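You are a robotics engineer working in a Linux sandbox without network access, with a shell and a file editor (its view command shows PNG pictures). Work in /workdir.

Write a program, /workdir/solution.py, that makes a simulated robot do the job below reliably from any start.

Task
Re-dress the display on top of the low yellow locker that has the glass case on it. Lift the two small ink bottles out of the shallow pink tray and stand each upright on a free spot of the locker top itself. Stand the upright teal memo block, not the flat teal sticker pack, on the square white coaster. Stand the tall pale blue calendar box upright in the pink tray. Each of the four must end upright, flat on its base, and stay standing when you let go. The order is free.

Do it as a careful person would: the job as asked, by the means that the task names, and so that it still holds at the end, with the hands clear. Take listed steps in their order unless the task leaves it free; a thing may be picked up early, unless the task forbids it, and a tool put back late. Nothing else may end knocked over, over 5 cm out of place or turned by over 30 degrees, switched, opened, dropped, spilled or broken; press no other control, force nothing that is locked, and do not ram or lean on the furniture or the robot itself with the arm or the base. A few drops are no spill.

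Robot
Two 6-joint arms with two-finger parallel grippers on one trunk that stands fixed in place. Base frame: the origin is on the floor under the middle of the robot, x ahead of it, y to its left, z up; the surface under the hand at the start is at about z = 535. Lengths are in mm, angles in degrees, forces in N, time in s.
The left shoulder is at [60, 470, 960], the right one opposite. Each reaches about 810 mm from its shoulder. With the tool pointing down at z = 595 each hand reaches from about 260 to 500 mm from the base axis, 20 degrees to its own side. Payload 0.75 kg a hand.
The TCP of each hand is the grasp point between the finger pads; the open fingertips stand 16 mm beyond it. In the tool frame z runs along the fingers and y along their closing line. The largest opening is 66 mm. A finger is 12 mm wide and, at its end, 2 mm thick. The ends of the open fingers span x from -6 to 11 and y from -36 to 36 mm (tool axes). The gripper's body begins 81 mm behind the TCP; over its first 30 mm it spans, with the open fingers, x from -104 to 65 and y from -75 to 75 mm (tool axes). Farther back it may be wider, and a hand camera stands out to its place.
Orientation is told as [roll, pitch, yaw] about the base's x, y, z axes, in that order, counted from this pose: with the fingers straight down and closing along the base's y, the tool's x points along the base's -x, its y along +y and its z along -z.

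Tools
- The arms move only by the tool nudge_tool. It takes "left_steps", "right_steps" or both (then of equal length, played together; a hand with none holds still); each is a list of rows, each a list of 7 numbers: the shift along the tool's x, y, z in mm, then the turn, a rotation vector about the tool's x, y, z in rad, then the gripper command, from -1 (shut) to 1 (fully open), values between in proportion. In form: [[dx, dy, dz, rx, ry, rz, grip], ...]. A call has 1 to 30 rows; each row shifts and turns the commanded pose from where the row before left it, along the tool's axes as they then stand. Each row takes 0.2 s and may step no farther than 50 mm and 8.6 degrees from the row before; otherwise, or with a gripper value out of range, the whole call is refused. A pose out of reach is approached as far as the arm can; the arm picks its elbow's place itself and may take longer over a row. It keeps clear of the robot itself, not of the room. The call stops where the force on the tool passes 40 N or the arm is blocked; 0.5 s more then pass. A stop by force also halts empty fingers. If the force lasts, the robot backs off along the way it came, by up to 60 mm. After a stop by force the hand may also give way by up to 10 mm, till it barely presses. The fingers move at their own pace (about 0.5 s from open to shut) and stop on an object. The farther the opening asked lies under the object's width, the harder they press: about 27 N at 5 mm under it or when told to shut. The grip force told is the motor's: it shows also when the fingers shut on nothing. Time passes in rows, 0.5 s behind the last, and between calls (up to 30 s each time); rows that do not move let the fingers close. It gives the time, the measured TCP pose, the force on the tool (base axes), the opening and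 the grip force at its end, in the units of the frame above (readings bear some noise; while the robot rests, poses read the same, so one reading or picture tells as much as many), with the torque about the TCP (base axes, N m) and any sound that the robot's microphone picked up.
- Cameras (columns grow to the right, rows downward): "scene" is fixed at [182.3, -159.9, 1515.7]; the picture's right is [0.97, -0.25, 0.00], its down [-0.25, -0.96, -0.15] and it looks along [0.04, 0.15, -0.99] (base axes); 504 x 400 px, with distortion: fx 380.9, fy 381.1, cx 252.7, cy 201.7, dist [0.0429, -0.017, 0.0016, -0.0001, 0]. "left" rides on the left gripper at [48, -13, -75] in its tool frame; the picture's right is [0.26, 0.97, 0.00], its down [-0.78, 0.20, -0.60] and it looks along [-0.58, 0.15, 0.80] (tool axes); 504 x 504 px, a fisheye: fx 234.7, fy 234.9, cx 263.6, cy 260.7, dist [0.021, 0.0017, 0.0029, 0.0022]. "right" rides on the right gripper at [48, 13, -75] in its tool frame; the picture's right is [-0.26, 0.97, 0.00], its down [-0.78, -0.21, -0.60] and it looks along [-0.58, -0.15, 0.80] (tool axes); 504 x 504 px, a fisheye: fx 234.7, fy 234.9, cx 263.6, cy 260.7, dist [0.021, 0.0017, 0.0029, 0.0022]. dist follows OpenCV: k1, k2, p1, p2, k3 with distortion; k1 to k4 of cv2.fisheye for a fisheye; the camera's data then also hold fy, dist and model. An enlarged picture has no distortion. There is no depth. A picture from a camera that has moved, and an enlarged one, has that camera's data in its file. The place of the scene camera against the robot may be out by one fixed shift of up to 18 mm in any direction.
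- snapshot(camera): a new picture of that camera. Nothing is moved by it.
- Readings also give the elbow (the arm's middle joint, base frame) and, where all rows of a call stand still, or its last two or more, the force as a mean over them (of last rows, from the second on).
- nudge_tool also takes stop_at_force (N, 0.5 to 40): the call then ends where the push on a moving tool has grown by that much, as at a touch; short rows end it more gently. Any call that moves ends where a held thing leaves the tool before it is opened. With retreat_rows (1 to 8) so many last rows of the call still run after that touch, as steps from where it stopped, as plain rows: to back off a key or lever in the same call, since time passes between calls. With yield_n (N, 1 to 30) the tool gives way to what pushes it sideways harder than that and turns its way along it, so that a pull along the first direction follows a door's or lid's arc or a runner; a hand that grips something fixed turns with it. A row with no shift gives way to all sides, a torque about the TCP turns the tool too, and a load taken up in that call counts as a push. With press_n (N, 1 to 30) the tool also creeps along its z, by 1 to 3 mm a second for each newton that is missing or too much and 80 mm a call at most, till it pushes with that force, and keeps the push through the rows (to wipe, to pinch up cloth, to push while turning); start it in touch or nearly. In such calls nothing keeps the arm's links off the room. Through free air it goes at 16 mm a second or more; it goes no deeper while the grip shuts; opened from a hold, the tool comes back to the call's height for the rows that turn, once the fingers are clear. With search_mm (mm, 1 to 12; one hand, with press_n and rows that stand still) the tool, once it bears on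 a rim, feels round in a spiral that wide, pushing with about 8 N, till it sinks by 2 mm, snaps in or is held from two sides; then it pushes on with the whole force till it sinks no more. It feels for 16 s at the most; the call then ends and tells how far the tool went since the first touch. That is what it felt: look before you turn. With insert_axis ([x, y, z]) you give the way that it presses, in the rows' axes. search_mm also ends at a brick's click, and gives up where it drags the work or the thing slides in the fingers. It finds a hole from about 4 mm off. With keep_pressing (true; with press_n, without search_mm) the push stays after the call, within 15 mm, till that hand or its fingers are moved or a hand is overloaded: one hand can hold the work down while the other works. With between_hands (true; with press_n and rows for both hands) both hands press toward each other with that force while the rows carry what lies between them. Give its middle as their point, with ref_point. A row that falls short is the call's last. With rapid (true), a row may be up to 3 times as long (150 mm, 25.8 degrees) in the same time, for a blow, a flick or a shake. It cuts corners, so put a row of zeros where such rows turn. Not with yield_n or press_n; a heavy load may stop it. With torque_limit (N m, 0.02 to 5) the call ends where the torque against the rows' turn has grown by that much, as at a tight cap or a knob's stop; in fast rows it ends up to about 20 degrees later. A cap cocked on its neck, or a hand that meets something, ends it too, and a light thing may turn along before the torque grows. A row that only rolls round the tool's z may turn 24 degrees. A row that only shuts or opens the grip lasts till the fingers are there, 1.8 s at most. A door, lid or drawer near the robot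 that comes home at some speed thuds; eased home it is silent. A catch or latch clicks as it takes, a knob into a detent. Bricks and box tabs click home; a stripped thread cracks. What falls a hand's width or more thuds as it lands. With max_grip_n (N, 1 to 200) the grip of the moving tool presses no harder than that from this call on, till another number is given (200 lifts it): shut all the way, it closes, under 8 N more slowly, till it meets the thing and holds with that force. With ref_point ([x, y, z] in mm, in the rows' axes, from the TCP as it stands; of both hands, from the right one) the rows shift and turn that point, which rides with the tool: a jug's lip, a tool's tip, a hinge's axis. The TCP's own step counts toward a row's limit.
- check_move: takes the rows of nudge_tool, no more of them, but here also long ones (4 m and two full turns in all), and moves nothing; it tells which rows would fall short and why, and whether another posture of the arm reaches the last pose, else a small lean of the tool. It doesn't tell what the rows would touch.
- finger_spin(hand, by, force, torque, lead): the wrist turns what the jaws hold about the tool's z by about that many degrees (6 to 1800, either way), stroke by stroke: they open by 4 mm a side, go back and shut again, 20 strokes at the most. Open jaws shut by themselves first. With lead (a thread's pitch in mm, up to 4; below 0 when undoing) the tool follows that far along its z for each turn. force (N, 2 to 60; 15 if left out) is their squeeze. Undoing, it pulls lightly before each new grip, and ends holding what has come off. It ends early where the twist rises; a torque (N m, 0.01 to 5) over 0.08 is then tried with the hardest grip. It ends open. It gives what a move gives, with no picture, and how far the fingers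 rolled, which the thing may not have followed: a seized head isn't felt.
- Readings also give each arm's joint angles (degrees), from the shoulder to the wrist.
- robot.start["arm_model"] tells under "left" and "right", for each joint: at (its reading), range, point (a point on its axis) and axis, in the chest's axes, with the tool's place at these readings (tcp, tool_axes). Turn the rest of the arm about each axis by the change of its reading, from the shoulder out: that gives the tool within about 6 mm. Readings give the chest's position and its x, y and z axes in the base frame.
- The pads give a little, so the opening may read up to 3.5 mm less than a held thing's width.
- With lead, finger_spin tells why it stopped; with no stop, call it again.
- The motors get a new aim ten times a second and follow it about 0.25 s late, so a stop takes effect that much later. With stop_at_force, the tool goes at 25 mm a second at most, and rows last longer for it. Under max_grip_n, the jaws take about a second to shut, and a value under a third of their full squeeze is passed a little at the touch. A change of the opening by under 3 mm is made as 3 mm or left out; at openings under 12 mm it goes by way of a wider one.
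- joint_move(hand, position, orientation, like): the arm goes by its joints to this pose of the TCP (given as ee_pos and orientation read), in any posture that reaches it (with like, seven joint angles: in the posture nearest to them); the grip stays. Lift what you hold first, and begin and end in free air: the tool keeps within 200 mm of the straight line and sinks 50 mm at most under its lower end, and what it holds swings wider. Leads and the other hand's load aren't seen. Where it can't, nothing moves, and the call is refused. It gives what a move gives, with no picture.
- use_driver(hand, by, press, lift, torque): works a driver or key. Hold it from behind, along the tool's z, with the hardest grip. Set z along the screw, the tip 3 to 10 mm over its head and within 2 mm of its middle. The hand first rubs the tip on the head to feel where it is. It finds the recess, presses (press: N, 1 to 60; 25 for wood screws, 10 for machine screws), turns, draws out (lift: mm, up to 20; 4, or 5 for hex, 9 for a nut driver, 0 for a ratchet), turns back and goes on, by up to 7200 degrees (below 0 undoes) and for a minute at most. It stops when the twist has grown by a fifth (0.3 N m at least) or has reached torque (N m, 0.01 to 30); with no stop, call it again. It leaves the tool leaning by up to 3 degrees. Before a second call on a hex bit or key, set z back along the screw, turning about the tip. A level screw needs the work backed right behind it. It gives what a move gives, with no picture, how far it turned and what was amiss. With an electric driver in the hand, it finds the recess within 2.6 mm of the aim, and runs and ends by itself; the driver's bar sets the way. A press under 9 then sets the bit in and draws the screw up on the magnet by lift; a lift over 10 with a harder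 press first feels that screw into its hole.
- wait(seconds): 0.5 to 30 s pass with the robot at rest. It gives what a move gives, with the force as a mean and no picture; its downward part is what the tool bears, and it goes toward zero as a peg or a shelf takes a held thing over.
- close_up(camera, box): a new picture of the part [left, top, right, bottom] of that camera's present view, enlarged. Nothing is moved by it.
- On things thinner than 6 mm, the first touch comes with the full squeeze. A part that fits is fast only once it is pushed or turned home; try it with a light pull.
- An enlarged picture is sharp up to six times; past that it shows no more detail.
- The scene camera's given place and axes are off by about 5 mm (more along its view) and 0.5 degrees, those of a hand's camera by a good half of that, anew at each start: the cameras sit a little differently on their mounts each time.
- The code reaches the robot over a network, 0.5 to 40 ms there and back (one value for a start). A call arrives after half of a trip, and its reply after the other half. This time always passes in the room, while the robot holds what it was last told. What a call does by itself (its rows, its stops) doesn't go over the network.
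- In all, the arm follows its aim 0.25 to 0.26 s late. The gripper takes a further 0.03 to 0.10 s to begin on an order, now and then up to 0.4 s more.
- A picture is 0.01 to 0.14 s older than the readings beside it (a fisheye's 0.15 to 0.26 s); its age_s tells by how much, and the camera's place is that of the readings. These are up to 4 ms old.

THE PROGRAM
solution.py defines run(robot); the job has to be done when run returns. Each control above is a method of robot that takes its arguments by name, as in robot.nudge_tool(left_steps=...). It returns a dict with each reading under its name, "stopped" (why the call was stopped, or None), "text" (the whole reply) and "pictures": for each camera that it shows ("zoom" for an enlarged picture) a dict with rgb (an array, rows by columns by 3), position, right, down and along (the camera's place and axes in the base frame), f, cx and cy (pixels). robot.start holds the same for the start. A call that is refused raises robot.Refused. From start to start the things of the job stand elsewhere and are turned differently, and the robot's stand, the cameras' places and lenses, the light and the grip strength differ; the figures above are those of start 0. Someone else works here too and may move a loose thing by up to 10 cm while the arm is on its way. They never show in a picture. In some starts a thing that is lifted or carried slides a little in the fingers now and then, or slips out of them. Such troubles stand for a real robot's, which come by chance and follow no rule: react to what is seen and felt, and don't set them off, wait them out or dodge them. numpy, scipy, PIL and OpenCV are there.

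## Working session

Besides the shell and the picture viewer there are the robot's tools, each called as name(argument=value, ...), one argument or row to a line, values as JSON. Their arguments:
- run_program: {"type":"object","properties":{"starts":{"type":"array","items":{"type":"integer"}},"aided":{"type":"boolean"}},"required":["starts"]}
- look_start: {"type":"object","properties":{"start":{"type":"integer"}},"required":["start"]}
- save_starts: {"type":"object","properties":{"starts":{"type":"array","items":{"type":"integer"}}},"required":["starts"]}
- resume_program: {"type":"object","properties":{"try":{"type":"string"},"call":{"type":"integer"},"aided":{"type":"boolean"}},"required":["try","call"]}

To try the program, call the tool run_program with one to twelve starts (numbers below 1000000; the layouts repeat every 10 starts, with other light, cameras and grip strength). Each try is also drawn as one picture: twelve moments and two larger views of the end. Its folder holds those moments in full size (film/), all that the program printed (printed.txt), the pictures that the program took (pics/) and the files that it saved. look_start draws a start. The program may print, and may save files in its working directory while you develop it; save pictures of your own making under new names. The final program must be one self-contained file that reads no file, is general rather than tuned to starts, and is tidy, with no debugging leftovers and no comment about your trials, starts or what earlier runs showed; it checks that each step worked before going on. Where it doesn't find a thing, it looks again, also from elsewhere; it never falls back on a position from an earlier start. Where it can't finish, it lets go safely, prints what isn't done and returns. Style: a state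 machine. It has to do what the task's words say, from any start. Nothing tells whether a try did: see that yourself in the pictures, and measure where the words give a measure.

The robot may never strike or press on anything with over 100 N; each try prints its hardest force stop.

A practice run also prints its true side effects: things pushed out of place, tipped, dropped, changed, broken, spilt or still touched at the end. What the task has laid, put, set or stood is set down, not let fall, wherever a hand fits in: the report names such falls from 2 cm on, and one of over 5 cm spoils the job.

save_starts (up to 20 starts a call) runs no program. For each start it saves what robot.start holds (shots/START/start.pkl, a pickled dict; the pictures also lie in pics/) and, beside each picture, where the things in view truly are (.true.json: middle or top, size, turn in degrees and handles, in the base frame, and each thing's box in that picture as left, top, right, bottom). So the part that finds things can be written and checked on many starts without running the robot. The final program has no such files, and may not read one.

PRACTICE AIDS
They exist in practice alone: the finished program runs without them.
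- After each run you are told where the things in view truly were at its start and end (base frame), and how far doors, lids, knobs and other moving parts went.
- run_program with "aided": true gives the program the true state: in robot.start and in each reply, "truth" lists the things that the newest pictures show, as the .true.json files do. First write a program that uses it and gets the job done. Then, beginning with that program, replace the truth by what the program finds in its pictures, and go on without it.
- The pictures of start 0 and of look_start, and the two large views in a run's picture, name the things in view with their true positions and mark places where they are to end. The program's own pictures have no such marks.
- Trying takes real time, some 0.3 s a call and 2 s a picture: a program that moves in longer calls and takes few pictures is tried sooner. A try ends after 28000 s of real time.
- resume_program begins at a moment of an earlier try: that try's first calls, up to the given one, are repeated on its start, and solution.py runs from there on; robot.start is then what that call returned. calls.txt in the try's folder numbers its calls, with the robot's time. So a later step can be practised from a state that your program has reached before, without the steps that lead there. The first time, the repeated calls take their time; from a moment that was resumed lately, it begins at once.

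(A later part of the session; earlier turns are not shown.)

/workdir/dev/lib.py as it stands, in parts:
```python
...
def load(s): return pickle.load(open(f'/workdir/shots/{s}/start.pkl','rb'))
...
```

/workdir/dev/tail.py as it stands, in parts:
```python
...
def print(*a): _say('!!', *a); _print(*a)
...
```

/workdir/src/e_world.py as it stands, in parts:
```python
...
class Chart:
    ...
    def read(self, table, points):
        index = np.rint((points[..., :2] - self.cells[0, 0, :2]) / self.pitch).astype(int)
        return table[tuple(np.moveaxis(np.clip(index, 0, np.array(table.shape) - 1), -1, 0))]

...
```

```bash
cd /workdir && cat src/f_plan.py src/g_job.py
```

```text
# ------------------------------------------------------------------ planning

BASES = {"white-capped bottle": "locker", "black-capped bottle": "locker",
         "calendar box": "tray", "memo block": "coaster"}
HOVER = 85.0  # how far behind the grasp the hand stops to look
LIFT = 28.0  # how high things are carried


def backed(pose, distance):
    """The tool's pose drawn back along its fingers."""
    return pose @ frame((0, 0, -distance))


def gaps(solid, poses, other, pose):
    """The distance of a solid at many poses from another one, where it is under 30 mm."""
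    gap = other.distance(pose, placed(poses, solid.centre[None])[:, 0]) - solid.radius
    near = gap < 30
    if near.any():
        gap[near] = np.minimum(other.distance(pose, placed(poses[near], solid.skin)).min(-1),
                               solid.distance(poses[near], placed(pose, other.skin)).min(-1))
    return gap


def closeness(gap, wanted):
    return 8 * ramp(gap, wanted, 0) ** 2 + BARRED * (gap < 2) * (1.1 - gap / 20)


def cheapest(costs, count):
    order = np.argsort(costs)[:count]
    return order[costs[order] < BARRED]


class Planner:
    """Chooses grasps, places and ways by their cost in reach and clearance."""

    def __init__(self, world):
        self.world = world

    def crowding(self, parts, poses, ignore=None):
        """A cost for bringing these parts near anything but the ignored thing."""
        parts = [(solid, poses @ local) for solid, local in parts]
        clutter = np.min([self.world.chart.gap(placed(at, solid.skin)).min(-1) for solid, at in parts], 0)
        cost = 25 * ramp(clutter, 20, 0) ** 2
        for thing in self.world.known:
            for other in thing.solids if thing is not ignore else ():
                gap = np.min([gaps(solid, at, other, thing.pose) for solid, at in parts], 0)
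                tall = placed(thing.pose, other.corners)[:, 2].max() > TOP + 20
                cost += closeness(gap, 25 if tall else 6)
        return cost

    def access(self, arm, thing, poses):
        """A cost for going in to these poses and out again with the hand open."""
        return np.max([self.crowding(arm.parts(OPEN), at, thing)
                       for at in (poses, backed(poses, 45), backed(poses, HOVER))], 0)

    def grasps(self, arm, thing):
        """Tool poses that hold the thing by two flat sides, with a cost for being awkward."""
        body = thing.solids[0]
        corners = placed(thing.pose, body.corners)
        bottom, top = corners[:, 2].min(), corners[:, 2].max()
        height = top - (20 if top - bottom > 60 else 5)
        poses, costs = [np.zeros((0, 4, 4))], [[]]
        for axis, width in zip(thing.pose[:3, :3].T, np.ptp(body.corners, axis=0)):
            if width > OPEN - 15 or abs(axis[2]) > 0.5:
                continue
            length = np.ptp(corners @ np.cross(axis, (0, 0, 1)))
            flip, lean, skew, along, higher = grid([0, 180], np.arange(-48, 49, 6), np.arange(-8, 9, 4),
                                                   np.arange(-2, 3) / 10, [0, 4, 8])
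            level = flat(*thing.middle[:2], height, np.arctan2(axis[1], axis[0]) + (flip - 90) * DEG)
            poses.append(level @ frame(vec(along * length, 0, higher), vec(0, lean * DEG, 0))
                         @ frame(turn=vec(skew * DEG, 0, 0)) @ TOOL_DOWN)
            costs.append((lean / 20) ** 2 + (skew / 2.2) ** 2 + (12 * along) ** 2 + (higher / 5) ** 2)
        poses, costs = np.concatenate(poses), np.concatenate(costs)
        return poses, costs + 0.002 * offset(arm.pose, poses)

    def room(self, thing, spots):
        """How much bare top the thing would have all round it at these spots."""
        world = self.world
        room = [world.chart.read(world.chart.to_doubt, spots), world.inland(spots) - 15]
        room += [other.solids[0].distance(other.pose, spots + (0, 0, 2))
                 for other in world.known if other is not thing and not other.furniture]
        return np.min(room, 0) - np.hypot(*thing.size[:2]) / 2

    def spots(self, thing):
        """Free spots on the locker top, with a cost for being far, tight or in the way of later work."""
        world = self.world
        spots = world.chart.cells[::4, ::4].reshape(-1, 3)
        room = self.room(thing, spots)
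        cost = np.linalg.norm(spots - thing.middle, axis=1) / 100
        cost += 10 * ramp(room, 50, 12) ** 2 + BARRED * (room < 12)
        for name in ("calendar box", "memo block"):
            other, base = world.things[name], world.things[BASES[name]]
            if other is not thing and other.known and base.known:
                lane = np.linspace(other.pose[:3, 3], base.pose[:3, 3], 12)
                cost += 4 * ramp(np.linalg.norm(spots[:, None] - lane, axis=2).min(1), 120, 50)
        best = cheapest(cost, 90)
        return spots[best], cost[best]

    def goals(self, thing, base):
        """Upright poses for the thing on this base, with their costs."""
        if base.furniture:
            spots, costs = self.spots(thing)
            index, yaw = grid(np.arange(len(spots)), np.arange(0, 360, 30) * DEG)
            return frame(spots[index], vec(0, 0, yaw)), costs[index]
        yaw = np.arange(0, 360, 180 if base.name == "tray" else 45) * DEG
        return base.pose @ flat(0, 0, 4, yaw), 0.5 * np.abs(np.sin(2 * yaw))

    def pair(self, arm, thing, base, grasps, costs):
        """The cheapest of these grasps together with a goal: (cost, grasp, goal)."""
        goals, goal_costs = self.goals(thing, base)
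        i, j = grid(np.arange(len(grasps)), np.arange(len(goals)))
        best = BARRED, None, None
        if not len(i):
            return best
        ends = goals[j] @ inverse(thing.pose) @ grasps[i]
        twist = np.abs(arm.joints(ends)[:, 5] - arm.joints(grasps)[i, 5])
        costs = costs[i] + goal_costs[j] + arm.strain(ends) + 0.4 * twist
        order = cheapest(costs, 3000)
        for batch in (order[k:k + 150] for k in range(0, len(order), 150)):
            if costs[batch[0]] >= best[0]:
                break
            total = costs[batch] + self.access(arm, thing, ends[batch])
            if total.min() < best[0]:
                k = batch[np.argmin(total)]
                best = total.min(), grasps[i[k]], goals[j[k]]
        return best

    def pick(self, thing, base):
        """The best arm and grasp for taking the thing to this base."""
        plans = []
        for arm in self.world.arms:
            grasps, costs = self.grasps(arm, thing)
            if not len(grasps):
                continue
            costs = costs + np.maximum(arm.strain(grasps), arm.strain(backed(grasps, HOVER)))
            if not thing.upright:
                costs += BARRED * (np.abs(thing.pose[:3, 2] @ grasps[:, :3, 2].T + 0.7) > 0.25)
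            best = cheapest(costs, 1200)
            if not len(best):
                continue
            grasps, costs = grasps[best], costs[best] + self.access(arm, thing, grasps[best])
            costs += closeness(np.min([gaps(solid, grasps, own, thing.pose)
                                       for solid in arm.body for own in thing.solids], 0), 15)
            best = cheapest(costs, 8 if base.furniture and thing.upright else 500)
            plans.append((*self.pair(arm, thing, base, grasps[best], costs[best])[:2], arm))
        cost, grasp, arm = min(plans, key=lambda plan: plan[0], default=(BARRED, None, None))
        return cost, arm, grasp

    def route(self, arm, goal):
        """Corners of a clear way to the goal: straight if it can be, else round or over things."""
        start = arm.pose
        parts = arm.parts() + [(solid, arm.load.hold) for solid in arm.load.solids] if arm.load else arm.parts()

        def risk(poses):
            return (arm.strain(poses) + self.crowding(parts, poses, arm.load)).max()

        least = risk(np.array([start, goal]))
        across = np.cross(unit((goal - start)[:3, 3]), (0, 0, 1))
        options = [(lift / 25 + abs(aside) / 40 + 0.3 * (along != 0.5) + (turned_by != along), lift, aside, along, turned_by)
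                   for lift in (0, 45, 95, 150, 215) for aside in (0, -45, 45, -90, 90, -140, 140)
                   for along in (0.5, 0.25, 0.75) for turned_by in (along, 0.0, 1.0)]
        best, best_cost = None, least + BARRED / 2
        for cost, lift, aside, along, turned_by in sorted(options):
            if cost + least >= best_cost:
                break
            height = max(start[2, 3], goal[2, 3]) + lift
            first, last = (raised(pose, height - pose[2, 3]) for pose in (start, goal))
            via = between(first, last, arm.spin(first, last), np.array([turned_by]))[0]
            via[:3, 3] = (first + along * (last - first))[:3, 3] + aside * across
            corners = [start, first] + ([via] if aside or turned_by != along else []) + [last, goal]
            corners = [b for a, b in zip(corners, corners[1:]) if offset(a, b) > 0.01] or [goal]
            cost += risk(np.concatenate([arm.line(a, b, 30) for a, b in zip([start] + corners, corners)]))
            if cost < best_cost:
                best, best_cost = corners, cost
        if best is None or risk(goal[None]) >= BARRED:
            raise Trouble(f"there is no clear way for the {arm.name} hand")
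        return best


# ------------------------------------------------------------- state machine

ATTEMPTS = 6  # for each thing
TRAY_INSIDE = (66.0, 51.0)  # half length and half width


class Job:
    """Each state does one step, checks it, and returns the next state."""

    def __init__(self, robot):
        self.world = World(robot)
        self.planner = Planner(self.world)
        self.things = self.world.things
        self.attempts = dict.fromkeys(BASES, 0)
        self.troubles = self.rounds = 0
        self.arm = self.thing = self.base = self.grasp = self.goal = None

    def run(self):
        state = self.survey
        while state:
            try:
                state = state()
            except (Trouble, self.world.robot.Refused) as trouble:
                print(f"{state.__name__}: {trouble}")
                self.troubles += 1
                state = self.recover if self.troubles < 20 else None
        for name in self.undone():
            print(f"Not done: the {name} does not stand on the {BASES[name]}.")

    # --- checks

    def stands(self, thing):
        """Whether the thing is upright where it is to end."""
        base = self.things[BASES[thing.name]]
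        if not (thing.known and base.known and thing.upright) or self.world.holder(thing):
            return False
        foot = placed(thing.pose, block(*thing.size[:2], 0))
        if base.furniture:
            others = [other for other in self.world.known if other is not thing and not other.furniture]
            return self.world.inland(foot).min() > 5 and all(
                other.solids[0].distance(other.pose, foot + (0, 0, 2)).min() > 0 for other in others)
        limits = TRAY_INSIDE if base.name == "tray" else (49.0, 49.0)
        return (np.abs(placed(inverse(base.pose), foot)[:, :2]) < np.add(limits, 1)).all()

    def undone(self):
        return [name for name in BASES if not self.stands(self.things[name])]

    def missing(self):
        needed = [*BASES, *BASES.values(), "tall glass", "low glass"]
        return [thing for thing in self.things.values() if thing.name in needed and not thing.known]

    def confirm(self, thing):
        if thing.visible < 0.15 or thing.sighting < 0.5:
            raise Trouble(f"the {thing.name} is not seen where it should be")

    # --- moves

    def travel(self, arm, goal):
        self.world.refresh()
        arm.move(*self.planner.route(arm, goal), speed=22 if arm.load else 35)

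    def park(self, arm):
        goal = frame((300, 450 * arm.side, 850)) @ TOOL_DOWN
        if offset(arm.pose, goal) < 40:
            return
        if self.things["locker"].known:
            self.travel(arm, goal)
        else:
            arm.move(raised(arm.pose, max(0, goal[2, 3] - arm.pose[2, 3])), goal)

    def use(self, arm):
        for other in self.world.arms:
            if other is not arm:
                self.park(other)
        self.arm = arm

    def view_from_above(self, spot, turn):
        """Look down at this spot with the nearer hand, from above everything on the locker."""
        arm = min(self.world.arms, key=lambda arm: np.linalg.norm(arm.shoulder - spot))
        self.use(arm)
        self.travel(arm, flat(np.clip(spot[0], 290, 380), spot[1], 790, turn * DEG) @ TOOL_DOWN)
        self.world.look(arm, self.things.values())

    def settle(self, target, watched, tolerance=2.0):
        """Go to target(), which follows what the pictures show, till the hand is there."""
        for _ in range(4):
            self.arm.reach(target())
            self.world.look(self.arm)
            self.confirm(watched)
            error = offset(self.arm.pose, target())
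            if error < tolerance or error > 25:
                break
        return error < 2 * tolerance

    # --- states

    def survey(self):
        """Clear the view and find everything, from more places as long as something is missing."""
        for arm in self.world.arms:
            self.park(arm)
        self.world.look(self.world.scene, self.things.values())
        for turn, y in ((0, -100), (0, 150), (40, -300), (-40, 300), (70, -50), (-70, 50)):
            missing = self.missing()
            if not missing or (abs(turn) > 40 and not {t.name for t in missing} & {*BASES, *BASES.values()}):
                break
            guess = missing[0].pose
            if guess is None and "bottle" in missing[0].name:
                guess = self.things["tray"].pose
            self.view_from_above(vec(340, y, TOP) if guess is None or abs(turn) == 40 else guess[:3, 3], turn)
        return self.choose

    def choose(self):
        """Take on the first thing that is not done and can be done now."""
        undone = self.undone()
        for name in undone:
            thing, base = self.things[name], self.things[BASES[name]]
            occupied = base.name == "tray" and any("bottle" in other for other in undone)
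            if self.attempts[name] >= ATTEMPTS or occupied or not (thing.known and base.known):
                continue
            cost, arm, grasp = self.planner.pick(thing, base)
            if cost < BARRED:
                self.attempts[name] += 1
                self.thing, self.base, self.grasp = thing, base, inverse(thing.pose) @ grasp
                self.use(arm)
                return self.approach
            print(f"No safe grasp for the {name} as it stands.")
        return self.finish

    def approach(self):
        """Go in by steps, looking each time; plan anew if the thing is no longer where it was."""
        arm, thing = self.arm, self.thing
        planned = thing.pose
        self.travel(arm, backed(thing.pose @ self.grasp, HOVER + 40))
        self.world.look(arm, doubted=thing)
        self.confirm(thing)
        if offset(planned, thing.pose) > 20:
            return self.choose
        clear = 50 if thing.size[2] < 60 else 44
        for distance, tolerance in ((clear, 2.5), (0, 2.5)):
            if not self.settle(lambda: backed(thing.pose @ self.grasp, distance), thing, tolerance):
                raise Trouble(f"the fingers could not be set round the {thing.name}")
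        return self.take

    def take(self):
        """Close the fingers, lift, and see that the thing came along."""
        arm, thing = self.arm, self.thing
        thing.handled = True
        arm.set_grip(0)
        if min(abs(arm.opening + 1.5 - width) for width in thing.size) > 4:
            raise Trouble(f"the fingers closed to {arm.opening} mm, not on the {thing.name}")
        self.world.attach(arm, thing)
        self.lift()
        return self.carry

    def lift(self):
        arm = self.arm
        self.world.refresh()
        bottom = placed(arm.load.pose, arm.load.skin)[:, 2].min()
        arm.reach(raised(arm.pose, max(0, TOP + LIFT - bottom)))
        self.world.look(arm)
        self.confirm(arm.load)

    def carry(self):
        """Bring the thing over its place, and again if that is found to have changed."""
        arm, thing, base = self.arm, self.thing, self.base
        for _ in range(4):
            goal = self.planner.pair(arm, thing, base, arm.pose[None], np.zeros(1))[2]
            if goal is None:
                raise Trouble(f"the {thing.name} cannot be brought to the {base.name} in this grasp")
            self.goal = inverse(base.pose) @ goal
            over = self.above(LIFT + TOP - goal[2, 3])
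            if base.name == "tray":  # the box hides the tray from the camera unless it is to one side
                over = over @ frame((0, 25 * arm.side, 0))
            self.travel(arm, over)
            self.world.look(arm)
            self.confirm(thing)
            if base.furniture:
                if self.planner.room(thing, goal[None, :3, 3]) > 8:
                    return self.set_down
            else:
                self.confirm(base)
                if offset(goal, base.pose @ self.goal) < 15:
                    return self.set_down
        raise Trouble(f"the place for the {thing.name} keeps changing")

    def above(self, height):
        """The tool's pose that holds the thing this high over its goal."""
        return raised(self.base.pose @ self.goal, height) @ inverse(self.thing.hold)

    def set_down(self):
        """Line the thing up, then lower it in small steps till the arm no longer follows."""
        arm, thing = self.arm, self.thing
        for height in (16, 6):
            if not self.settle(lambda: self.above(height), thing):
                raise Trouble(f"the {thing.name} could not be lined up over the {self.base.name}")
        for _ in range(6):
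            before = arm.pose[2, 3]
            height = before - self.above(0)[2, 3]
            arm.move(self.above(height - 4), speed=3)
            if before - arm.pose[2, 3] < 2.7 and height < 5:
                return self.release
        raise Trouble(f"the {thing.name} did not come to rest on the {self.base.name}")

    def release(self):
        """Open, draw back, and see that the thing stands."""
        arm, thing = self.arm, self.thing
        arm.set_grip(OPEN)
        self.world.detach(arm)
        arm.move(backed(arm.pose, HOVER + 15), speed=14)
        self.world.look(arm, doubted=thing)
        self.confirm(thing)
        return self.choose

    def recover(self):
        """Get the hand empty and clear, then look at everything again."""
        arm = self.arm
        if arm:
            if arm.load and arm.opening > 20:
                self.put_back()
            lost = arm.load
            arm.set_grip(OPEN)
            self.world.detach(arm)
            if arm.pose[2, 3] < 740:
                arm.move(backed(arm.pose, 80), speed=14)
            self.world.look(arm, doubted=self.thing)
            for thing in (self.thing, self.base):
                if thing and not thing.furniture and thing.sighting < 0.5:
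                    thing.known = False
        return self.survey

    def put_back(self):
        arm = self.arm
        for _ in range(14):
            before = arm.pose[2, 3]
            arm.move(raised(arm.pose, -5), speed=4)
            if before - arm.pose[2, 3] < 2:
                break

    def finish(self):
        """With the hands clear, see once more that everything stands."""
        before = self.undone()
        for arm in self.world.arms:
            self.park(arm)
        self.world.look(self.world.scene, self.things.values())
        self.rounds += 1
        if self.rounds < 3 and (self.undone() != before or self.missing()):
            return self.survey
        return None


def run(robot):
    Job(robot).run()
```

```bash
cd /workdir && cat dev/tail.py dev/env.py dev/show.py dev/t_plan.py dev/build.sh; ls runs; ls runs/008*
```

```text
# ======================= development logging =======================
import pickle as _pk, time as _tm, traceback as _tb
_LOG = []; _TXT = []
def _say(*a): _TXT.append(' '.join(str(x) for x in a))
np.set_printoptions(precision=1, suppress=True, linewidth=200)
_D = np.array([1, 1, 1, 1 / DEG, 1 / DEG, 1 / DEG])
class _Rec:
    def __init__(s, robot): s._r = robot; s.start = robot.start; s.Refused = robot.Refused
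    def __getattr__(s, name):
        def call(**k):
            r = getattr(s._r, name)(**k); d = {a: b for a, b in r.items() if a != 'text'}
            _LOG.append((name, k, d)); return r
        return call
def _wrap(cls, name, after):
    f = getattr(cls, name)
    def g(self, *a, **k):
        t = _tm.process_time(); r = f(self, *a, **k); after(self, r, _tm.process_time() - t, *a, **k); return r
    g.__name__ = name; setattr(cls, name, g)
def _look(w, r, dt, cam, view, *a, **k):
    _say('#%d look' % len(_LOG), cam.name[0], '%.1fs' % dt, cam.error * _D, ' '.join('%s %d/%d' % (t.name[:3], t.sighting * 100, t.visible * 100) for t in w.known if t.visible > .1),
         *['hold %s' % (difference(np.eye(4), a.load.hold) * _D) for a in w.arms if a.load])
    _LOG[-1][2]['belief'] = dict(view=view.pose, things={t.name: (t.pose, t.sighting) for t in w.known})
def _follow(a, r, dt, poses, **k):
    d = _LOG[-1][2]
    _say('#%d  move' % len(_LOG), a.name[0], len(poses), poses[-1][:3, 3], 'err', difference(poses[-1], a.pose) * _D, 'F', np.array(d[a.name + '_ft_force']), 'w', a.opening)
def _pick(p, r, dt, thing, base):
    _say('pick', thing.name, '%.1fs cost %.1f' % (dt, r[0]), *([r[1].name, 'at', thing.pose[:3, 3], 'tool z', r[2][:3, 2].round(2).tolist(), 'q', r[1].joints(r[2]) / DEG] if r[0] < BARRED else []))
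_wrap(World, 'digest', _look); _wrap(Arm, 'follow', _follow); _wrap(Planner, 'pick', _pick)
_wrap(World, 'put', lambda w, r, dt, t, p: _say('  put', t.name, p[:3, 3], 'yaw %.0f up %.2f' % (np.arctan2(p[1, 0], p[0, 0]) / DEG, p[2, 2]), 'score %.2f' % getattr(t, 'score', 0)))
_wrap(Planner, 'route', lambda p, r, dt, arm, goal: _say('  route %.1fs' % dt, *[c[:3, 3].round() for c in r]))
def _state(name):
    f = getattr(Job, name)
    def g(self): _say('==', name); return f(self)
    g.__name__ = name; setattr(Job, name, g)
for _n in STATES: _state(_n)
_print = print
def print(*a): _say('!!', *a); _print(*a)
def run(robot):
    job = Job(_Rec(robot))
    try: job.run()
    except Exception: _say(_tb.format_exc()); _print(_tb.format_exc())
    for t in job.world.known: _say('end', t.name, t.pose[:3, 3], '%.0f' % (np.arctan2(t.pose[1, 0], t.pose[0, 0]) / DEG))
    open('log.txt', 'w').write('\n'.join(_TXT) + '\n')
    _pk.dump(dict(start=dict(robot.start), log=_LOG, chart=(job.world.chart.seen, job.world.chart.bare)), open('log.pkl', 'wb'))
import sys,time; sys.path.insert(0,'/workdir/dev')
from lib import *
exec(''.join(open(f).read() for f in sorted(glob.glob('/workdir/src/[a-z]_*.py'))))
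np.set_printoptions(precision=1,suppress=True,linewidth=200)
LAY=json.load(open('/workdir/dev/layouts.json'))
NAMES={'nib drying tray':'tray','coaster':'coaster','memo block':'memo block','boxed desk calendar':'calendar box','ink bottle':'bottle'}
def yawof(T): return np.degrees(np.arctan2(T[1,0],T[0,0]))
def errs(w,L):
    out={}
    for t in w.things.values():
        c=[x for x in L if NAMES.get(x['name'],'?') in t.name and 'glass' not in t.name]
        if not c: continue
        if not t.known: out[t.name]=None; continue
        x=min(c,key=lambda x:np.linalg.norm(np.array(x['centre'][:2])-t.pose[:2,3])); per=np.degrees(t.period)
        out[t.name]=np.r_[t.pose[:2,3]-x['centre'][:2],(yawof(t.pose)-x['yaw']+per/2)%per-per/2]
    return out
def drawn(w,view,k=1.5,screens=False,gamma=1):
    im=cv2.resize((255*(view.rgb[:,:,::-1]/255)**gamma).astype(np.uint8),None,fx=k,fy=k,interpolation=cv2.INTER_CUBIC)
    items=[(s,t.pose,(0,0,255) if t.sighting>=.5 else (255,0,255)) for t in w.known for s in t.shown]
    if screens: items+=[(s,p,(0,255,0)) for s,p,g in view.screens]
    for s,T,col in items:
        P,o,rim=s.outline(T,view.eye)
        if s.colour=='yellow': rim[:]=True
        u,v=view.project(P[rim])
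        for a,b in zip(u,v):
            if abs(a)<1e4 and abs(b)<1e4: cv2.circle(im,(int((a+.5)*k),int((b+.5)*k)),1,col,-1)
    return im
def sheet(ims,cols,path='/workdir/view/o.png'):
    h=max(i.shape[0] for i in ims);w=max(i.shape[1] for i in ims);rows=-(-len(ims)//cols)
    o=np.zeros((rows*h,cols*w,3),np.uint8)
    for n,i in enumerate(ims): o[n//cols*h:n//cols*h+i.shape[0],n%cols*w:n%cols*w+i.shape[1]]=i
    cv2.imwrite(path,o)
class Fake:
    def __init__(s,start): s.start=start
"""show.py run call[:colour][@x,y,size] ...  overlays of logged beliefs"""
exec(open('/workdir/dev/env.py').read())
run=glob.glob(f'/workdir/runs/{sys.argv[1]}*')[0]; D=pickle.load(open(run+'/log.pkl','rb')); T={t.name:t for t in make_things()}; ims=[]
SZ=int(os.environ.get('SZ',500))
for a in sys.argv[2:]:
    if a=='chart':
        seen,bare=D['chart']; im=np.zeros(seen.shape+(3,),np.uint8); im[seen>0]=(0,160,160); im[bare<.5*seen]=(0,0,255)
        ims.append(cv2.resize(im[::-1,::-1],None,fx=SZ/350,fy=SZ/350,interpolation=cv2.INTER_NEAREST)); continue
    a,_,crop=a.partition('@'); n,_,col=a.partition(':'); name,k,r=D['log'][int(n)-1]
    v=View(r['pictures'][k['camera']]); v.pose=r['belief']['view']
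    x0,y0,sz=map(int,crop.split(',')) if crop else (0,0,504); f=SZ/sz
    src=np.uint8(255*v.colours[col][...,None].repeat(3,2)) if col else np.uint8(255*(v.rgb[:,:,::-1]/255)**.75)
    im=cv2.resize(src[y0:y0+sz,x0:x0+sz],None,fx=f,fy=f,interpolation=cv2.INTER_CUBIC)
    for nm,(pose,sg) in r['belief']['things'].items():
        for s in T[nm].shown:
            P,o,rim=s.outline(pose,v.eye); u,w=v.project(P[rim])
            for p,q in zip(u,w):
                if abs(p)<1e4 and abs(q)<1e4: cv2.circle(im,(int((p-x0+.5)*f),int((q-y0+.5)*f)),1,(0,0,255) if sg>=.5 else (255,0,255),-1)
    cv2.putText(im,a,(5,18),0,.55,(0,255,0),1); ims.append(im)
sheet(ims,int(os.environ.get('COLS',3)))
exec(open('/workdir/dev/env.py').read())
def world(s):
    st=load(s); w=World(Fake(st)); L=LAY[str(s%10)]; top=[t for t in L if 'top' in t][0]['top']; nb=0
    for x in L:
        n=NAMES.get(x['name'])
        if n=='bottle': n=('white','black')[nb]+'-capped bottle'; nb+=1
        if n: w.put(w.things[n],flat(*x['centre'][:2],x['foot_top_z'][0],x['yaw']*DEG))
    for n,c in (('teal sticker pack',(13,356)),('pink sticker pack',(41,473)),('tall glass',(90,225)),('low glass',(120,116)),('locker',(40,-7))):
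        w.put(w.things[n],flat(top[0]+c[0],top[1]+c[1],TOP,0))
    C=Chart.cells; free=(C[...,1]>top[1]-240)|(np.abs(C[...,0]-top[0]-40)>105)
    w.chart.to_clutter=4*cv2.distanceTransform(free.astype(np.uint8),cv2.DIST_L2,3); w.chart.to_doubt=w.chart.to_clutter
    for a in w.arms: a.read=frame((300,450*a.side,850))@TOOL_DOWN
    return w
if __name__=='__main__':
  for s in range(10):
    w=world(s); P=Planner(w); out=[]
    for n in BASES:
        t,b=w.things[n],w.things[BASES[n]]; t0=time.time(); cost,arm,g=P.pick(t,b)
        if cost>=BARRED: out.append(n[:3]+' NONE'); continue
        r1=P.route(arm,backed(g,HOVER+40)); arm.read=g; arm.opening=40; w.attach(arm,t); arm.read=raised(g,LIFT); w.refresh()
        goal=P.pair(arm,t,b,arm.pose[None],np.zeros(1))[2]; end=goal@inverse(t.hold)
        r2=P.route(arm,raised(end,LIFT)); arm.read=end; w.detach(arm); arm.read=backed(end,100); arm.opening=66
        h=inverse(t.pose)@end
        out.append('%s %s c%.0f lean%.0f skew%.0f r%d,%d z%d %.0fs'%(n[:3],arm.name[0],cost,np.degrees(np.arccos(-g[2,2])),np.degrees(np.arcsin(g[2,1])),len(r1),len(r2),max(c[2,3] for c in r2)-end[2,3],time.time()-t0)+(' %s'%goal[:2,3] if b.furniture else ''))
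    print(s,' | '.join(out))
#!/bin/bash
cd /workdir; cat src/[a-z]_*.py > solution.py
if [ "$1" != final ]; then
python3 - <<'PY' >> solution.py
import re
s=open('/workdir/src/g_job.py').read(); s=s[s.index('# --- states'):]
print('STATES =',[n for n in re.findall(r'    def (\w+)\(self\):',s)])
PY
cat dev/tail.py >> solution.py; fi
python3 -c "import solution" && wc -l solution.py
002_start0
005_start1
005_start3
005_start8
006_start1
007_start1
008_start1
008_start3
008_start4
008_start8
runs/008_start1:
calls.txt
film
film.png
log.pkl
log.txt
pics
printed.txt
solution.py

runs/008_start3:
calls.txt
film
film.png
log.pkl
log.txt
pics
printed.txt
solution.py

runs/008_start4:
calls.txt
film
film.png
log.pkl
log.txt
pics
printed.txt
solution.py

runs/008_start8:
calls.txt
film
film.png
log.pkl
log.txt
pics
printed.txt
solution.py
```

```bash
cd /workdir && cat runs/008_start3*/log.txt | cut -c1-230 | sed -n 1,110p
```

```text
== survey
#1  move l 21 [300. 450. 850.] err [ 0.1 -3.  -0.4 -0.8 -0.3  0.1] F [13.3 -0.7 -3. ] w 66.0
#2  move r 15 [ 300. -450.  850.] err [-0.1  0.4 -0.2  0.2 -0.4  0.3] F [12.2  2.3 -2.4] w 66.0
  put locker [ 455. -141.  535.] yaw 0 up 1.00 score 0.81
  put tray [325. -75. 535.] yaw 8 up 1.00 score 0.71
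  put coaster [395.  70. 535.] yaw 88 up 1.00 score 0.96
  put memo block [555. 270. 535.] yaw 120 up 1.00 score 0.63
  put calendar box [ 420. -220.  535.] yaw 8 up 1.00 score 0.84
  put teal sticker pack [430. 220. 535.] yaw 88 up 1.00 score 0.87
  put pink sticker pack [460. 335. 535.] yaw 104 up 1.00 score 0.85
  put tall glass [510.  90. 535.] yaw 0 up 1.00 score 0.82
  put low glass [540. -20. 535.] yaw 0 up 1.00 score 0.70
#3 look s 2.3s [-6.8 -1.4 16.2  0.3 -0.1 -0.2] loc 86/65 tra 95/100 coa 100/100 mem 77/100 cal 100/100 tea 100/100 pin 96/100 tal 100/100 low 89/80
  route 0.0s [328. -77. 850.] [328. -77. 790.]
#4  move r 23 [327.8 -76.7 790. ] err [ 0.5 -0.8 -4.6 -0.7  0.1 -0.1] F [2.  3.1 6.4] w 66.0
  put white-capped bottle [363. -75. 539.] yaw 96 up 1.00 score 0.64
  put black-capped bottle [294. -81. 539.] yaw 80 up 1.00 score 0.66
#5 look r 1.2s [ 0.1  2.5 -7.4 -1.5 -2.   3. ] loc 61/41 tra 97/100 coa 100/55 cal 100/74 whi 84/90 bla 100/57 tea 85/26 low 89/80
== choose
pick white-capped bottle 0.6s cost 9.6 right at [362.4 -74.4 539. ] tool z [0.41, 0.0, -0.91] q [ 59.9  12.5  71.5 -46.   26.5 -76.6]
== approach
  route 0.0s [312. -75. 778.] [312. -75. 690.]
#7  move r 48 [311.5 -74.9 690.2] err [ 1.7 -0.7 85.8  0.5 -0.2 -0. ] F [ 0.  -0.5  6.6] w 66.0
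  put pink sticker pack [460. 340. 535.] yaw 104 up 1.00 score 0.74
#8 look r 1.0s [ 2.3  1.6 -3.9 -2.1 -2.   2.9] loc 96/14 tra 89/100 coa 100/100 mem 96/75 cal 100/100 whi 95/95 bla 100/61 tea 57/100 pin 57/100 tal 88/69 low 100/61
#9  move r 23 [342.5 -75.4 621.6] err [-27.1  -1.1 157.8  -0.1  -0.1  -1. ] F [-0.6 -1.6  6.9] w 66.0
#10  move r 23 [342.5 -75.4 621.6] err [-27.1  -1.1 157.7  -0.1  -0.1  -1.1] F [ 0.2 -0.8  6.2] w 66.0
#11  move r 23 [342.5 -75.4 621.6] err [-27.1  -1.2 157.7  -0.1  -0.1  -1.1] F [ 0.  -0.6  6.2] w 66.0
  put pink sticker pack [460. 340. 535.] yaw 104 up 1.00 score 0.73
#12 look r 0.6s [ 2.3  1.3 -4.  -2.  -2.   3. ] loc 96/14 tra 93/100 coa 100/100 mem 93/72 cal 100/100 whi 90/95 bla 100/61 tea 57/100 pin 61/100 tal 88/69 low 95/61
!! approach: the fingers could not be set round the white-capped bottle
== recover
  put pink sticker pack [460. 340. 535.] yaw 104 up 1.00 score 0.73
#14 look r 1.0s [ 2.1  1.1 -4.  -2.  -2.   2.9] loc 96/14 tra 95/100 coa 100/100 mem 93/72 cal 100/100 whi 90/95 bla 100/61 tea 57/100 pin 57/100 tal 88/69 low 100/61
== survey
  route 0.0s [316. -76. 850.] [ 300. -450.  850.]
#16  move r 48 [ 300. -450.  850.] err [-2.9 -2.9  3.  -0.2  0.2  0.3] F [11.9  2.  -1.8] w 66.0
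  put pink sticker pack [460. 335. 535.] yaw 104 up 1.00 score 0.75
#17 look s 0.4s [-12.   -4.1  18.9   0.4  -0.3  -0.3] loc 86/65 tra 95/100 coa 100/100 mem 77/100 cal 100/100 whi 71/92 bla 100/61 tea 100/100 pin 96/100 tal 100/100 low 93/80
== choose
pick white-capped bottle 0.6s cost 10.8 right at [363.2 -74.7 538.9] tool z [0.41, 0.01, -0.91] q [ 59.9  12.2  72.  -47.6  25.  -75.6]
== approach
  route 0.0s [312. -76. 853.] [312. -76. 690.]
#19  move r 52 [312.3 -76.1 690.1] err [-1.  -1.3 92.4 -0.8 -0.   0.3] F [-0.2  2.1  6.9] w 66.0
#20 look r 0.8s [ 2.4  1.3 -3.9 -2.1 -2.   2.8] loc 100/14 tra 93/100 coa 100/100 mem 92/67 cal 100/100 whi 82/95 bla 100/61 tea 57/100 pin 42/100 tal 91/66 low 95/61
#21  move r 23 [342.9 -75.4 621.6] err [-31.4  -2.5 160.5  -0.9  -0.   -0.1] F [0.1 1.1 7.6] w 66.0
#22  move r 23 [342.9 -75.4 621.6] err [-31.4  -2.6 160.4  -0.8  -0.   -0.2] F [-0.5  0.7  7.4] w 66.0
#23  move r 23 [342.9 -75.4 621.6] err [-31.3  -2.7 160.3  -0.8  -0.   -0.2] F [0.9 1.1 6.9] w 66.0
#24 look r 0.4s [ 2.3  1.2 -3.8 -2.  -2.   2.8] loc 96/14 tra 93/100 coa 100/100 mem 92/67 cal 100/100 whi 87/95 bla 100/61 tea 57/100 pin 38/100 tal 91/66 low 95/61
!! approach: the fingers could not be set round the white-capped bottle
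== recover
  put pink sticker pack [460. 340. 535.] yaw 104 up 1.00 score 0.72
#26 look r 1.0s [ 2.2  0.7 -3.8 -2.  -2.1  2.9] loc 96/14 tra 97/100 coa 100/100 mem 92/67 cal 100/100 whi 85/95 bla 100/61 tea 57/100 pin 65/100 tal 91/66 low 95/61
== survey
  route 0.0s [312. -77. 850.] [ 300. -450.  850.]
#28  move r 48 [ 300. -450.  850.] err [-1.8 -1.8  1.   0.   0.1  0.7] F [10.   1.1 -2.7] w 66.0
  put pink sticker pack [460. 335. 535.] yaw 104 up 1.00 score 0.75
#29 look s 0.4s [-13.5  -5.9  19.8   0.5  -0.4  -0.3] loc 85/65 tra 97/100 coa 100/100 mem 77/100 cal 100/100 whi 71/92 bla 100/61 tea 100/100 pin 100/100 tal 100/100 low 93/80
== choose
pick white-capped bottle 0.6s cost 12.6 right at [363.1 -75.  538.9] tool z [0.21, 0.01, -0.98] q [ 55.5  11.9  67.1 -15.2  28.4  69.6]
== approach
  route 0.0s [337. -76. 851.] [337. -76. 698.]
#30  move r 27 [337.1 -75.9 698.2] err [-0.8 -3.6 -5.8 -1.   0.5  0.1] F [-5.4 -9.1  6.9] w 66.0
  put white-capped bottle [366. -75. 539.] yaw 96 up 1.00 score 0.64
#31 look r 0.8s [-0.1  2.2 -6.6 -1.2 -1.8  3.6] loc 70/27 tra 100/93 coa 100/55 cal 100/36 whi 71/90 bla 96/59 tea 85/26 low 72/80
#32  move r 11 [352.5 -75.6 624.7] err [ 2.  -1.5 -0.6  0.   0.  -0.2] F [ -7.7 -10.2   8.7] w 66.0
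#33  move r 2 [352.5 -75.6 624.7] err [-0.9  1.3  0.1  0.1 -0.2  0.1] F [ 2.8  3.5 -5.4] w 66.0
#34  move r 2 [352.5 -75.6 624.7] err [ 0.8 -1.4 -0.  -0.3 -0.1 -0.2] F [ 2.   3.8 -5.1] w 66.0
#35 look r 0.2s [-0.2  2.3 -6.3 -1.1 -1.6  3.5] loc 75/16 tra 96/71 coa 100/44 cal 100/26 whi 86/88 bla 100/47 low 72/80
#36  move r 8 [362.8 -75.3 575.8] err [-0.1  0.2 -0.2 -0.1  0.1  0.2] F [-7.4 -9.1 11.1] w 66.0
#37 look r 0.5s [ 0.1  1.9 -6.5 -1.2 -1.4  3.6] loc 65/17 tra 100/34 coa 100/18 cal 100/16 whi 58/85 bla 90/28 low 62/80
== take
  put white-capped bottle [362.7 -73.7 538.7] yaw 93 up 1.00 score 0.15
== lift
#39  move r 5 [364.7 -73.8 599.8] err [-3.6 -6.8 -4.6 -0.8  0.4 -0.7] F [  7.6  10.4 -14.3] w 41.2
#40  move r 3 [364.7 -73.8 599.8] err [-0.2  2.9  0.9  0.1  0.4 -0.2] F [ 1.1  3.1 -8.7] w 41.2
#41  move r 2 [364.7 -73.8 599.8] err [-0.4 -1.6 -1.3  0.  -0.3  0.1] F [  9.2  14.7 -13.7] w 41.2
  put white-capped bottle [373.5 -74.8 557.6] yaw 93 up 0.99 score 0.69
#42 look r 0.8s [-0.2  2.4 -6.8 -1.1 -1.4  3.6] tra 100/39 coa 100/34 cal 100/26 whi 78/54 bla 83/31 low 58/33 hold [   0.7   -0.6   39.3 -125.5 -124.5    4.6]
== carry
  route 1.3s [364. -75. 752.] [ 501. -346.  752.] [ 501. -346.  602.]
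#44  move r 49 [ 501.3 -345.7  602.2] err [ 0.9  6.   2.   1.   0.3 -0. ] F [-10.8  -4.    6.8] w 41.2
#45 look r 0.1s [ 3.7  4.7 -2.7 -3.3 -0.9  4.7] whi 96/71 hold [   1.    -1.4   38.  -126.3 -124.5    3.6]
== set_down
#46  move r 4 [ 501.7 -346.4  589. ] err [ 2.3  9.1  4.9  0.4 -0.7  0.2] F [5.2 6.1 8.6] w 41.2
#47  move r 3 [ 501.7 -346.4  589. ] err [-2.7 -3.5 -2.9 -0.2  0.2  0.3] F [2.8 3.4 5.2] w 41.2
#48  move r 2 [ 501.7 -346.4  589. ] err [ 0.2 -1.6 -0.9  0.1  0.3 -0.2] F [ 3.8  0.5 -7.1] w 41.2
#49 look r 0.2s [ 3.7  4.7 -2.8 -3.3 -0.8  4.7] whi 90/71 hold [   1.    -1.9   37.6 -126.2 -124.2    2.5]
#50  move r 3 [ 501.8 -346.6  578.6] err [ 1.  -0.1 -0.9 -0.1  0.2  0.2] F [-10.3  -2.6   8.1] w 41.2
#51  move r 2 [ 501.8 -346.6  578.6] err [-3.7 -1.2 -2.5 -0.1  0.3 -0.2] F [ 13.4   3.9 -13.3] w 41.2
#52  move r 2 [ 501.8 -346.6  578.6] err [ 0.3 -0.3 -0.4 -0.1  0.1 -0.1] F [-3.3 -0.9 -6.7] w 41.2
#53 look r 0.1s [ 5.1  3.2 -2.8 -1.3  0.3  4.5] whi 90/71 hold [   1.    -2.3   37.4 -126.  -124.     1.4]
#54  move r 2 [ 503.9 -346.3  578.4] err [-1.1 -1.5 -0.2 -0.2  0.2  0.3] F [  9.7   2.4 -11.8] w 41.2
#55  move r 2 [ 503.9 -346.3  578.4] err [ 2.3  0.5  1.1  0.2 -0.3 -0.3] F [-3.6 -1.6 -5.1] w 41.2
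#56  move r 2 [ 503.9 -346.3  578.4] err [-0.5  0.  -0.1  0.  -0.2  0.2] F [ 7.8  1.1 -6.5] w 41.2
#57 look r 0.2s [ 5.3  3.1 -2.7 -1.1  0.3  4.5] whi 93/71 hold [   1.    -2.8   37.3 -125.9 -123.7    0.7]
#58  move r 4 [ 504.  -346.3  574.4] err [ 2.6 -0.8  2.   0.2 -0.3 -0.1] F [-10.6  -2.7   8.1] w 41.2
#59  move r 4 [ 504.  -346.3  572.4] err [ 3.5  0.1  3.7  0.1 -0.4 -0.1] F [-10.5  -4.2  12.5] w 41.2
== release
  put white-capped bottle [ 505.7 -346.9  535. ] yaw 30 up 1.00 score 0.69
#61  move r 13 [ 500.2 -343.2  673.8] err [-4.9 -0.4 -2.8 -0.4  0.7  0.3] F [ 11.8   2.5 -11.8] w 66.0
#62 look r 2.2s [ 3.9  1.  -3.  -1.2 -0.6  4.1] loc 81/15 cal 100/34 whi 89/90
== choose
pick black-capped bottle 0.3s cost 11.0 right at [293.5 -80.9 539. ] tool z [0.1, 0.01, -0.99] q [ 61.3  14.8  76.4 -10.1  25.1  71.3]
== approach
  route 0.0s [ 493. -345.  696.] [280. -82. 696.]
#63  move r 20 [280.4 -81.7 696.3] err [ 5.5 -3.5 -1.2 -0.5 -1.1  0.3] F [ -6.9 -11.3   5.6] w 66.0
#64 look r 0.5s [-0.2  2.1 -6.7 -1.1 -1.6  3.4] loc 70/28 tra 93/89 cal 80/42 bla 92/61 low 68/80
#65  move r 11 [287.8 -81.2 621.6] err [ 2.   1.1  1.5  0.5 -0.1 -0.7] F [-6.  -9.6  8.6] w 66.0
#66  move r 2 [287.8 -81.2 621.6] err [-0.2  0.5 -0.7 -0.2  0.2  0.4] F [-3.1 -6.6  5.3] w 66.0
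```

```bash
cd /workdir && cat > dev/v.py <<'E'
exec(open('/workdir/dev/env.py').read())
D=pickle.load(open('/workdir/runs/008_start3/log.pkl','rb'))
for i in (3,5,6,8,9,17,18,20):
    n,k,r=D['log'][i]
    print(i+1,n,len(k.get('right_steps',[])),r['time'],r['stopped'],r['right_ee_pos'],r['right_orientation'],r['right_joint angles'],[a for a in r if a not in D['log'][0][2]])
print(D['start']['arm_model']['right'])
E
python3 dev/v.py; sed -n 1,14p runs/008_start3/calls.txt | cut -c1-400
```

```text
4 nudge_tool 25 17.0 None [328.3, -77.5, 785.4] [-0.7, 0.1, -0.1] [55.8, 38.4, 0.0, 86.9, -0.4, 55.4, 56.0] ["right joints allow a turn about the tool's z of"]
6 nudge_tool 30 25.4 None [314.8, -79.7, 782.7] [-0.2, 16.8, 143.0] [63.8, 38.9, 0.0, 88.5, -19.8, 57.3, -67.7] ["right joints allow a turn about the tool's z of"]
7 nudge_tool 20 28.8 None [313.1, -78.1, 783.4] [-2.1, 22.2, 176.7] [65.5, 33.1, 0.0, 101.5, -32.2, 39.6, -87.6] ['right hand out of reach, approached as far as the arm can', "right joints allow a turn about the tool's z of"]
9 nudge_tool 25 30.6 None [313.1, -78.2, 783.3] [-2.1, 22.1, 176.7] [65.5, 33.1, 0.0, 101.5, -32.1, 39.6, -87.6] ['right hand out of reach, approached as far as the arm can', "right joints allow a turn about the tool's z of"]
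10 nudge_tool 25 31.3 None [313.1, -78.2, 783.2] [-2.1, 22.1, 176.6] [65.5, 33.1, 0.0, 101.5, -32.1, 39.6, -87.6] ['right hand out of reach, approached as far as the arm can', "right joints allow a turn about the tool's z of"]
18 nudge_tool 30 54.2 None [307.1, -159.1, 852.4] [0.2, 16.4, 140.3] [59.6, 20.4, 0.0, 105.6, -19.1, 58.4, -70.1] ["right joints allow a turn about the tool's z of"]
19 nudge_tool 24 58.3 None [308.9, -78.9, 786.4] [-1.3, 22.0, 178.5] [65.9, 32.4, 0.0, 101.9, -31.7, 40.1, -89.4] ['right hand out of reach, approached as far as the arm can', "right joints allow a turn about the tool's z of"]
21 nudge_tool 25 60.1 None [309.1, -79.2, 786.0] [-1.3, 22.0, 178.3] [65.8, 32.5, 0.0, 101.9, -31.7, 40.0, -89.2] ['right hand out of reach, approached as far as the arm can', "right joints allow a turn about the tool's z of"]
{'at': [31.83, 25.08, 0.0, 90.97, 0.14, 64.7, 31.63], 'range': [[-175.0, 175.0], [-104.0, 70.0], [0.0, 0.0], [2.0, 178.0], [-175.0, 175.0], [-105.0, 126.0], [-175.0, 175.0]], 'point': [[60.0, -470.0, -48.0], [60.0, -470.0, 0.0], [60.0, -470.0, 0.0], [213.9, -374.5, 246.5], [366.5, -279.7, 158.6], [442.9, -232.3, 114.7], [441.6, -232.9, 10.0]], 'axis': [[0.0, 0.0, 1.0], [-0.5274, 0.8496, 0.0], [0.0, 0.0, 0.0], [-0.5274, 0.8496, 0.0], [0.7633, 0.4738, -0.4392], [-0.5265, 0.8502, 0.0022], [-0.0124, -0.005, -0.9999]], 'slides': [False, False, False, False, False, False, False], 'tcp': [440.5, -233.3, -85.0], 'tool_axes': [[-0.9999, -0.0017, 0.0116], [-0.0017, 1.0, -0.005], [-0.0116, -0.005, -0.9999]]}
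1 5.2 s nudge_tool
2 9.1 s nudge_tool
3 9.1 s snapshot
4 17.0 s nudge_tool
5 17.0 s snapshot
6 25.4 s nudge_tool
7 28.8 s nudge_tool
8 28.8 s snapshot
9 30.6 s nudge_tool
10 31.3 s nudge_tool
11 32.2 s nudge_tool
12 32.3 s snapshot
13 34.3 s nudge_tool
14 34.3 s snapshot
```

```bash
cd /workdir && SZ=420 COLS=3 python3 dev/show.py 008_start3 45 57 62 75 77 chart 2>&1 | tail -2; sed -n 110,135p runs/008_start3/log.txt | cut -c1-200
```

```text
                         ~^^^^^^^^^^
KeyError: 'camera'
#66  move r 2 [287.8 -81.2 621.6] err [-0.2  0.5 -0.7 -0.2  0.2  0.4] F [-3.1 -6.6  5.3] w 66.0
#67 look r 0.2s [-0.5  1.2 -6.4 -1.  -1.4  3.5] loc 75/24 tra 97/83 cal 57/28 bla 100/61 low 65/80
#68  move r 8 [293.  -80.9 571.8] err [ 0.4 -0.5 -0.3 -0.   0.1 -0. ] F [-5.5 -9.  10. ] w 66.0
#69 look r 0.2s [-1.   0.8 -6.9 -0.9 -1.2  3.5] loc 81/24 tra 100/68 cal 57/28 bla 78/66 low 53/72
== take
  put black-capped bottle [293.1 -81.3 538.7] yaw 93 up 1.00 score 0.71
== lift
#71  move r 5 [294.  -81.4 595.3] err [-3.  -6.5 -4.3 -0.9  0.2 -0.1] F [  5.    6.9 -12.7] w 41.2
#72  move r 3 [294.  -81.4 595.3] err [ 0.9  2.5  1.4  0.2  0.1 -0.1] F [-0.9 -2.  -8.8] w 41.2
#73  move r 2 [294.  -81.4 595.3] err [-0.2 -1.3 -0.3  0.1 -0.2 -0.1] F [  6.2  10.3 -10.7] w 41.2
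#74 look r 0.2s [-0.8  1.1 -6.8 -0.9 -1.4  3.5] loc 84/15 tra 100/45 bla 70/47 low 50/33 hold [   4.5   -0.9   32.1 -123.6 -125.3    6.6]
== carry
  route 1.4s [294. -82. 690.] [ 390. -334.  690.] [ 390. -334.  595.]
#76  move r 45 [ 390.3 -333.6  595.4] err [-0.5  7.3  2.4  0.9  0.1 -0. ] F [-7.1 -3.2  8. ] w 41.2
#77 look r 0.2s [ 1.9 -1.3 -3.9 -1.5 -0.9  4. ] cal 88/34 whi 95/50 bla 95/54 hold [   3.4   -1.4   32.6 -123.4 -125.3    5.9]
== set_down
#78  move r 4 [ 391.1 -332.9  583.8] err [ 0.4 -0.4 -1.1  0.2  0.2  0.4] F [-7.1 -2.7  9.4] w 41.2
#79  move r 2 [ 391.1 -332.9  583.8] err [-0.   1.2 -1.  -0.1 -0.   0.3] F [  4.2   0.7 -11.2] w 41.2
#80  move r 2 [ 391.1 -332.9  583.8] err [-2.  -1.6 -0.9 -0.1  0.1 -0.2] F [  8.9   4.2 -13.2] w 41.2
#81 look r 0.2s [ 2.2 -1.2 -4.3 -1.3 -0.8  3.9] cal 61/26 whi 72/26 bla 100/54 hold [   2.5   -1.7   33.2 -123.6 -125.3    5.3]
#82  move r 2 [ 391.6 -332.3  584.3] err [-0.7 -1.5 -1.3 -0.1  0.1 -0.2] F [  6.1   1.1 -11.5] w 41.2
#83  move r 2 [ 391.6 -332.3  584.3] err [-1.2 -0.1 -0.1 -0.2  0.3  0. ] F [-4.4 -2.8 -8. ] w 41.2
#84  move r 2 [ 391.6 -332.3  584.3] err [ 0.3 -0.1  0.1 -0.   0.1  0.2] F [  3.4   1.9 -10.3] w 41.2
#85 look r 0.2s [ 2.5 -1.  -4.1 -1.3 -0.6  3.9] cal 78/28 whi 80/35 bla 100/52 hold [   1.9   -1.9   33.6 -123.5 -125.3    4.8]
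#86  move r 3 [ 391.7 -331.8  574.7] err [ 4.8  0.4  2.4  0.3 -0.6 -0.1] F [-4.5 -2.   5.8] w 41.2
#87  move r 2 [ 391.7 -331.8  574.7] err [-2.7 -0.9  0.1  0.1  0.1  0.1] F [3.2 0.6 3.2] w 41.2
```

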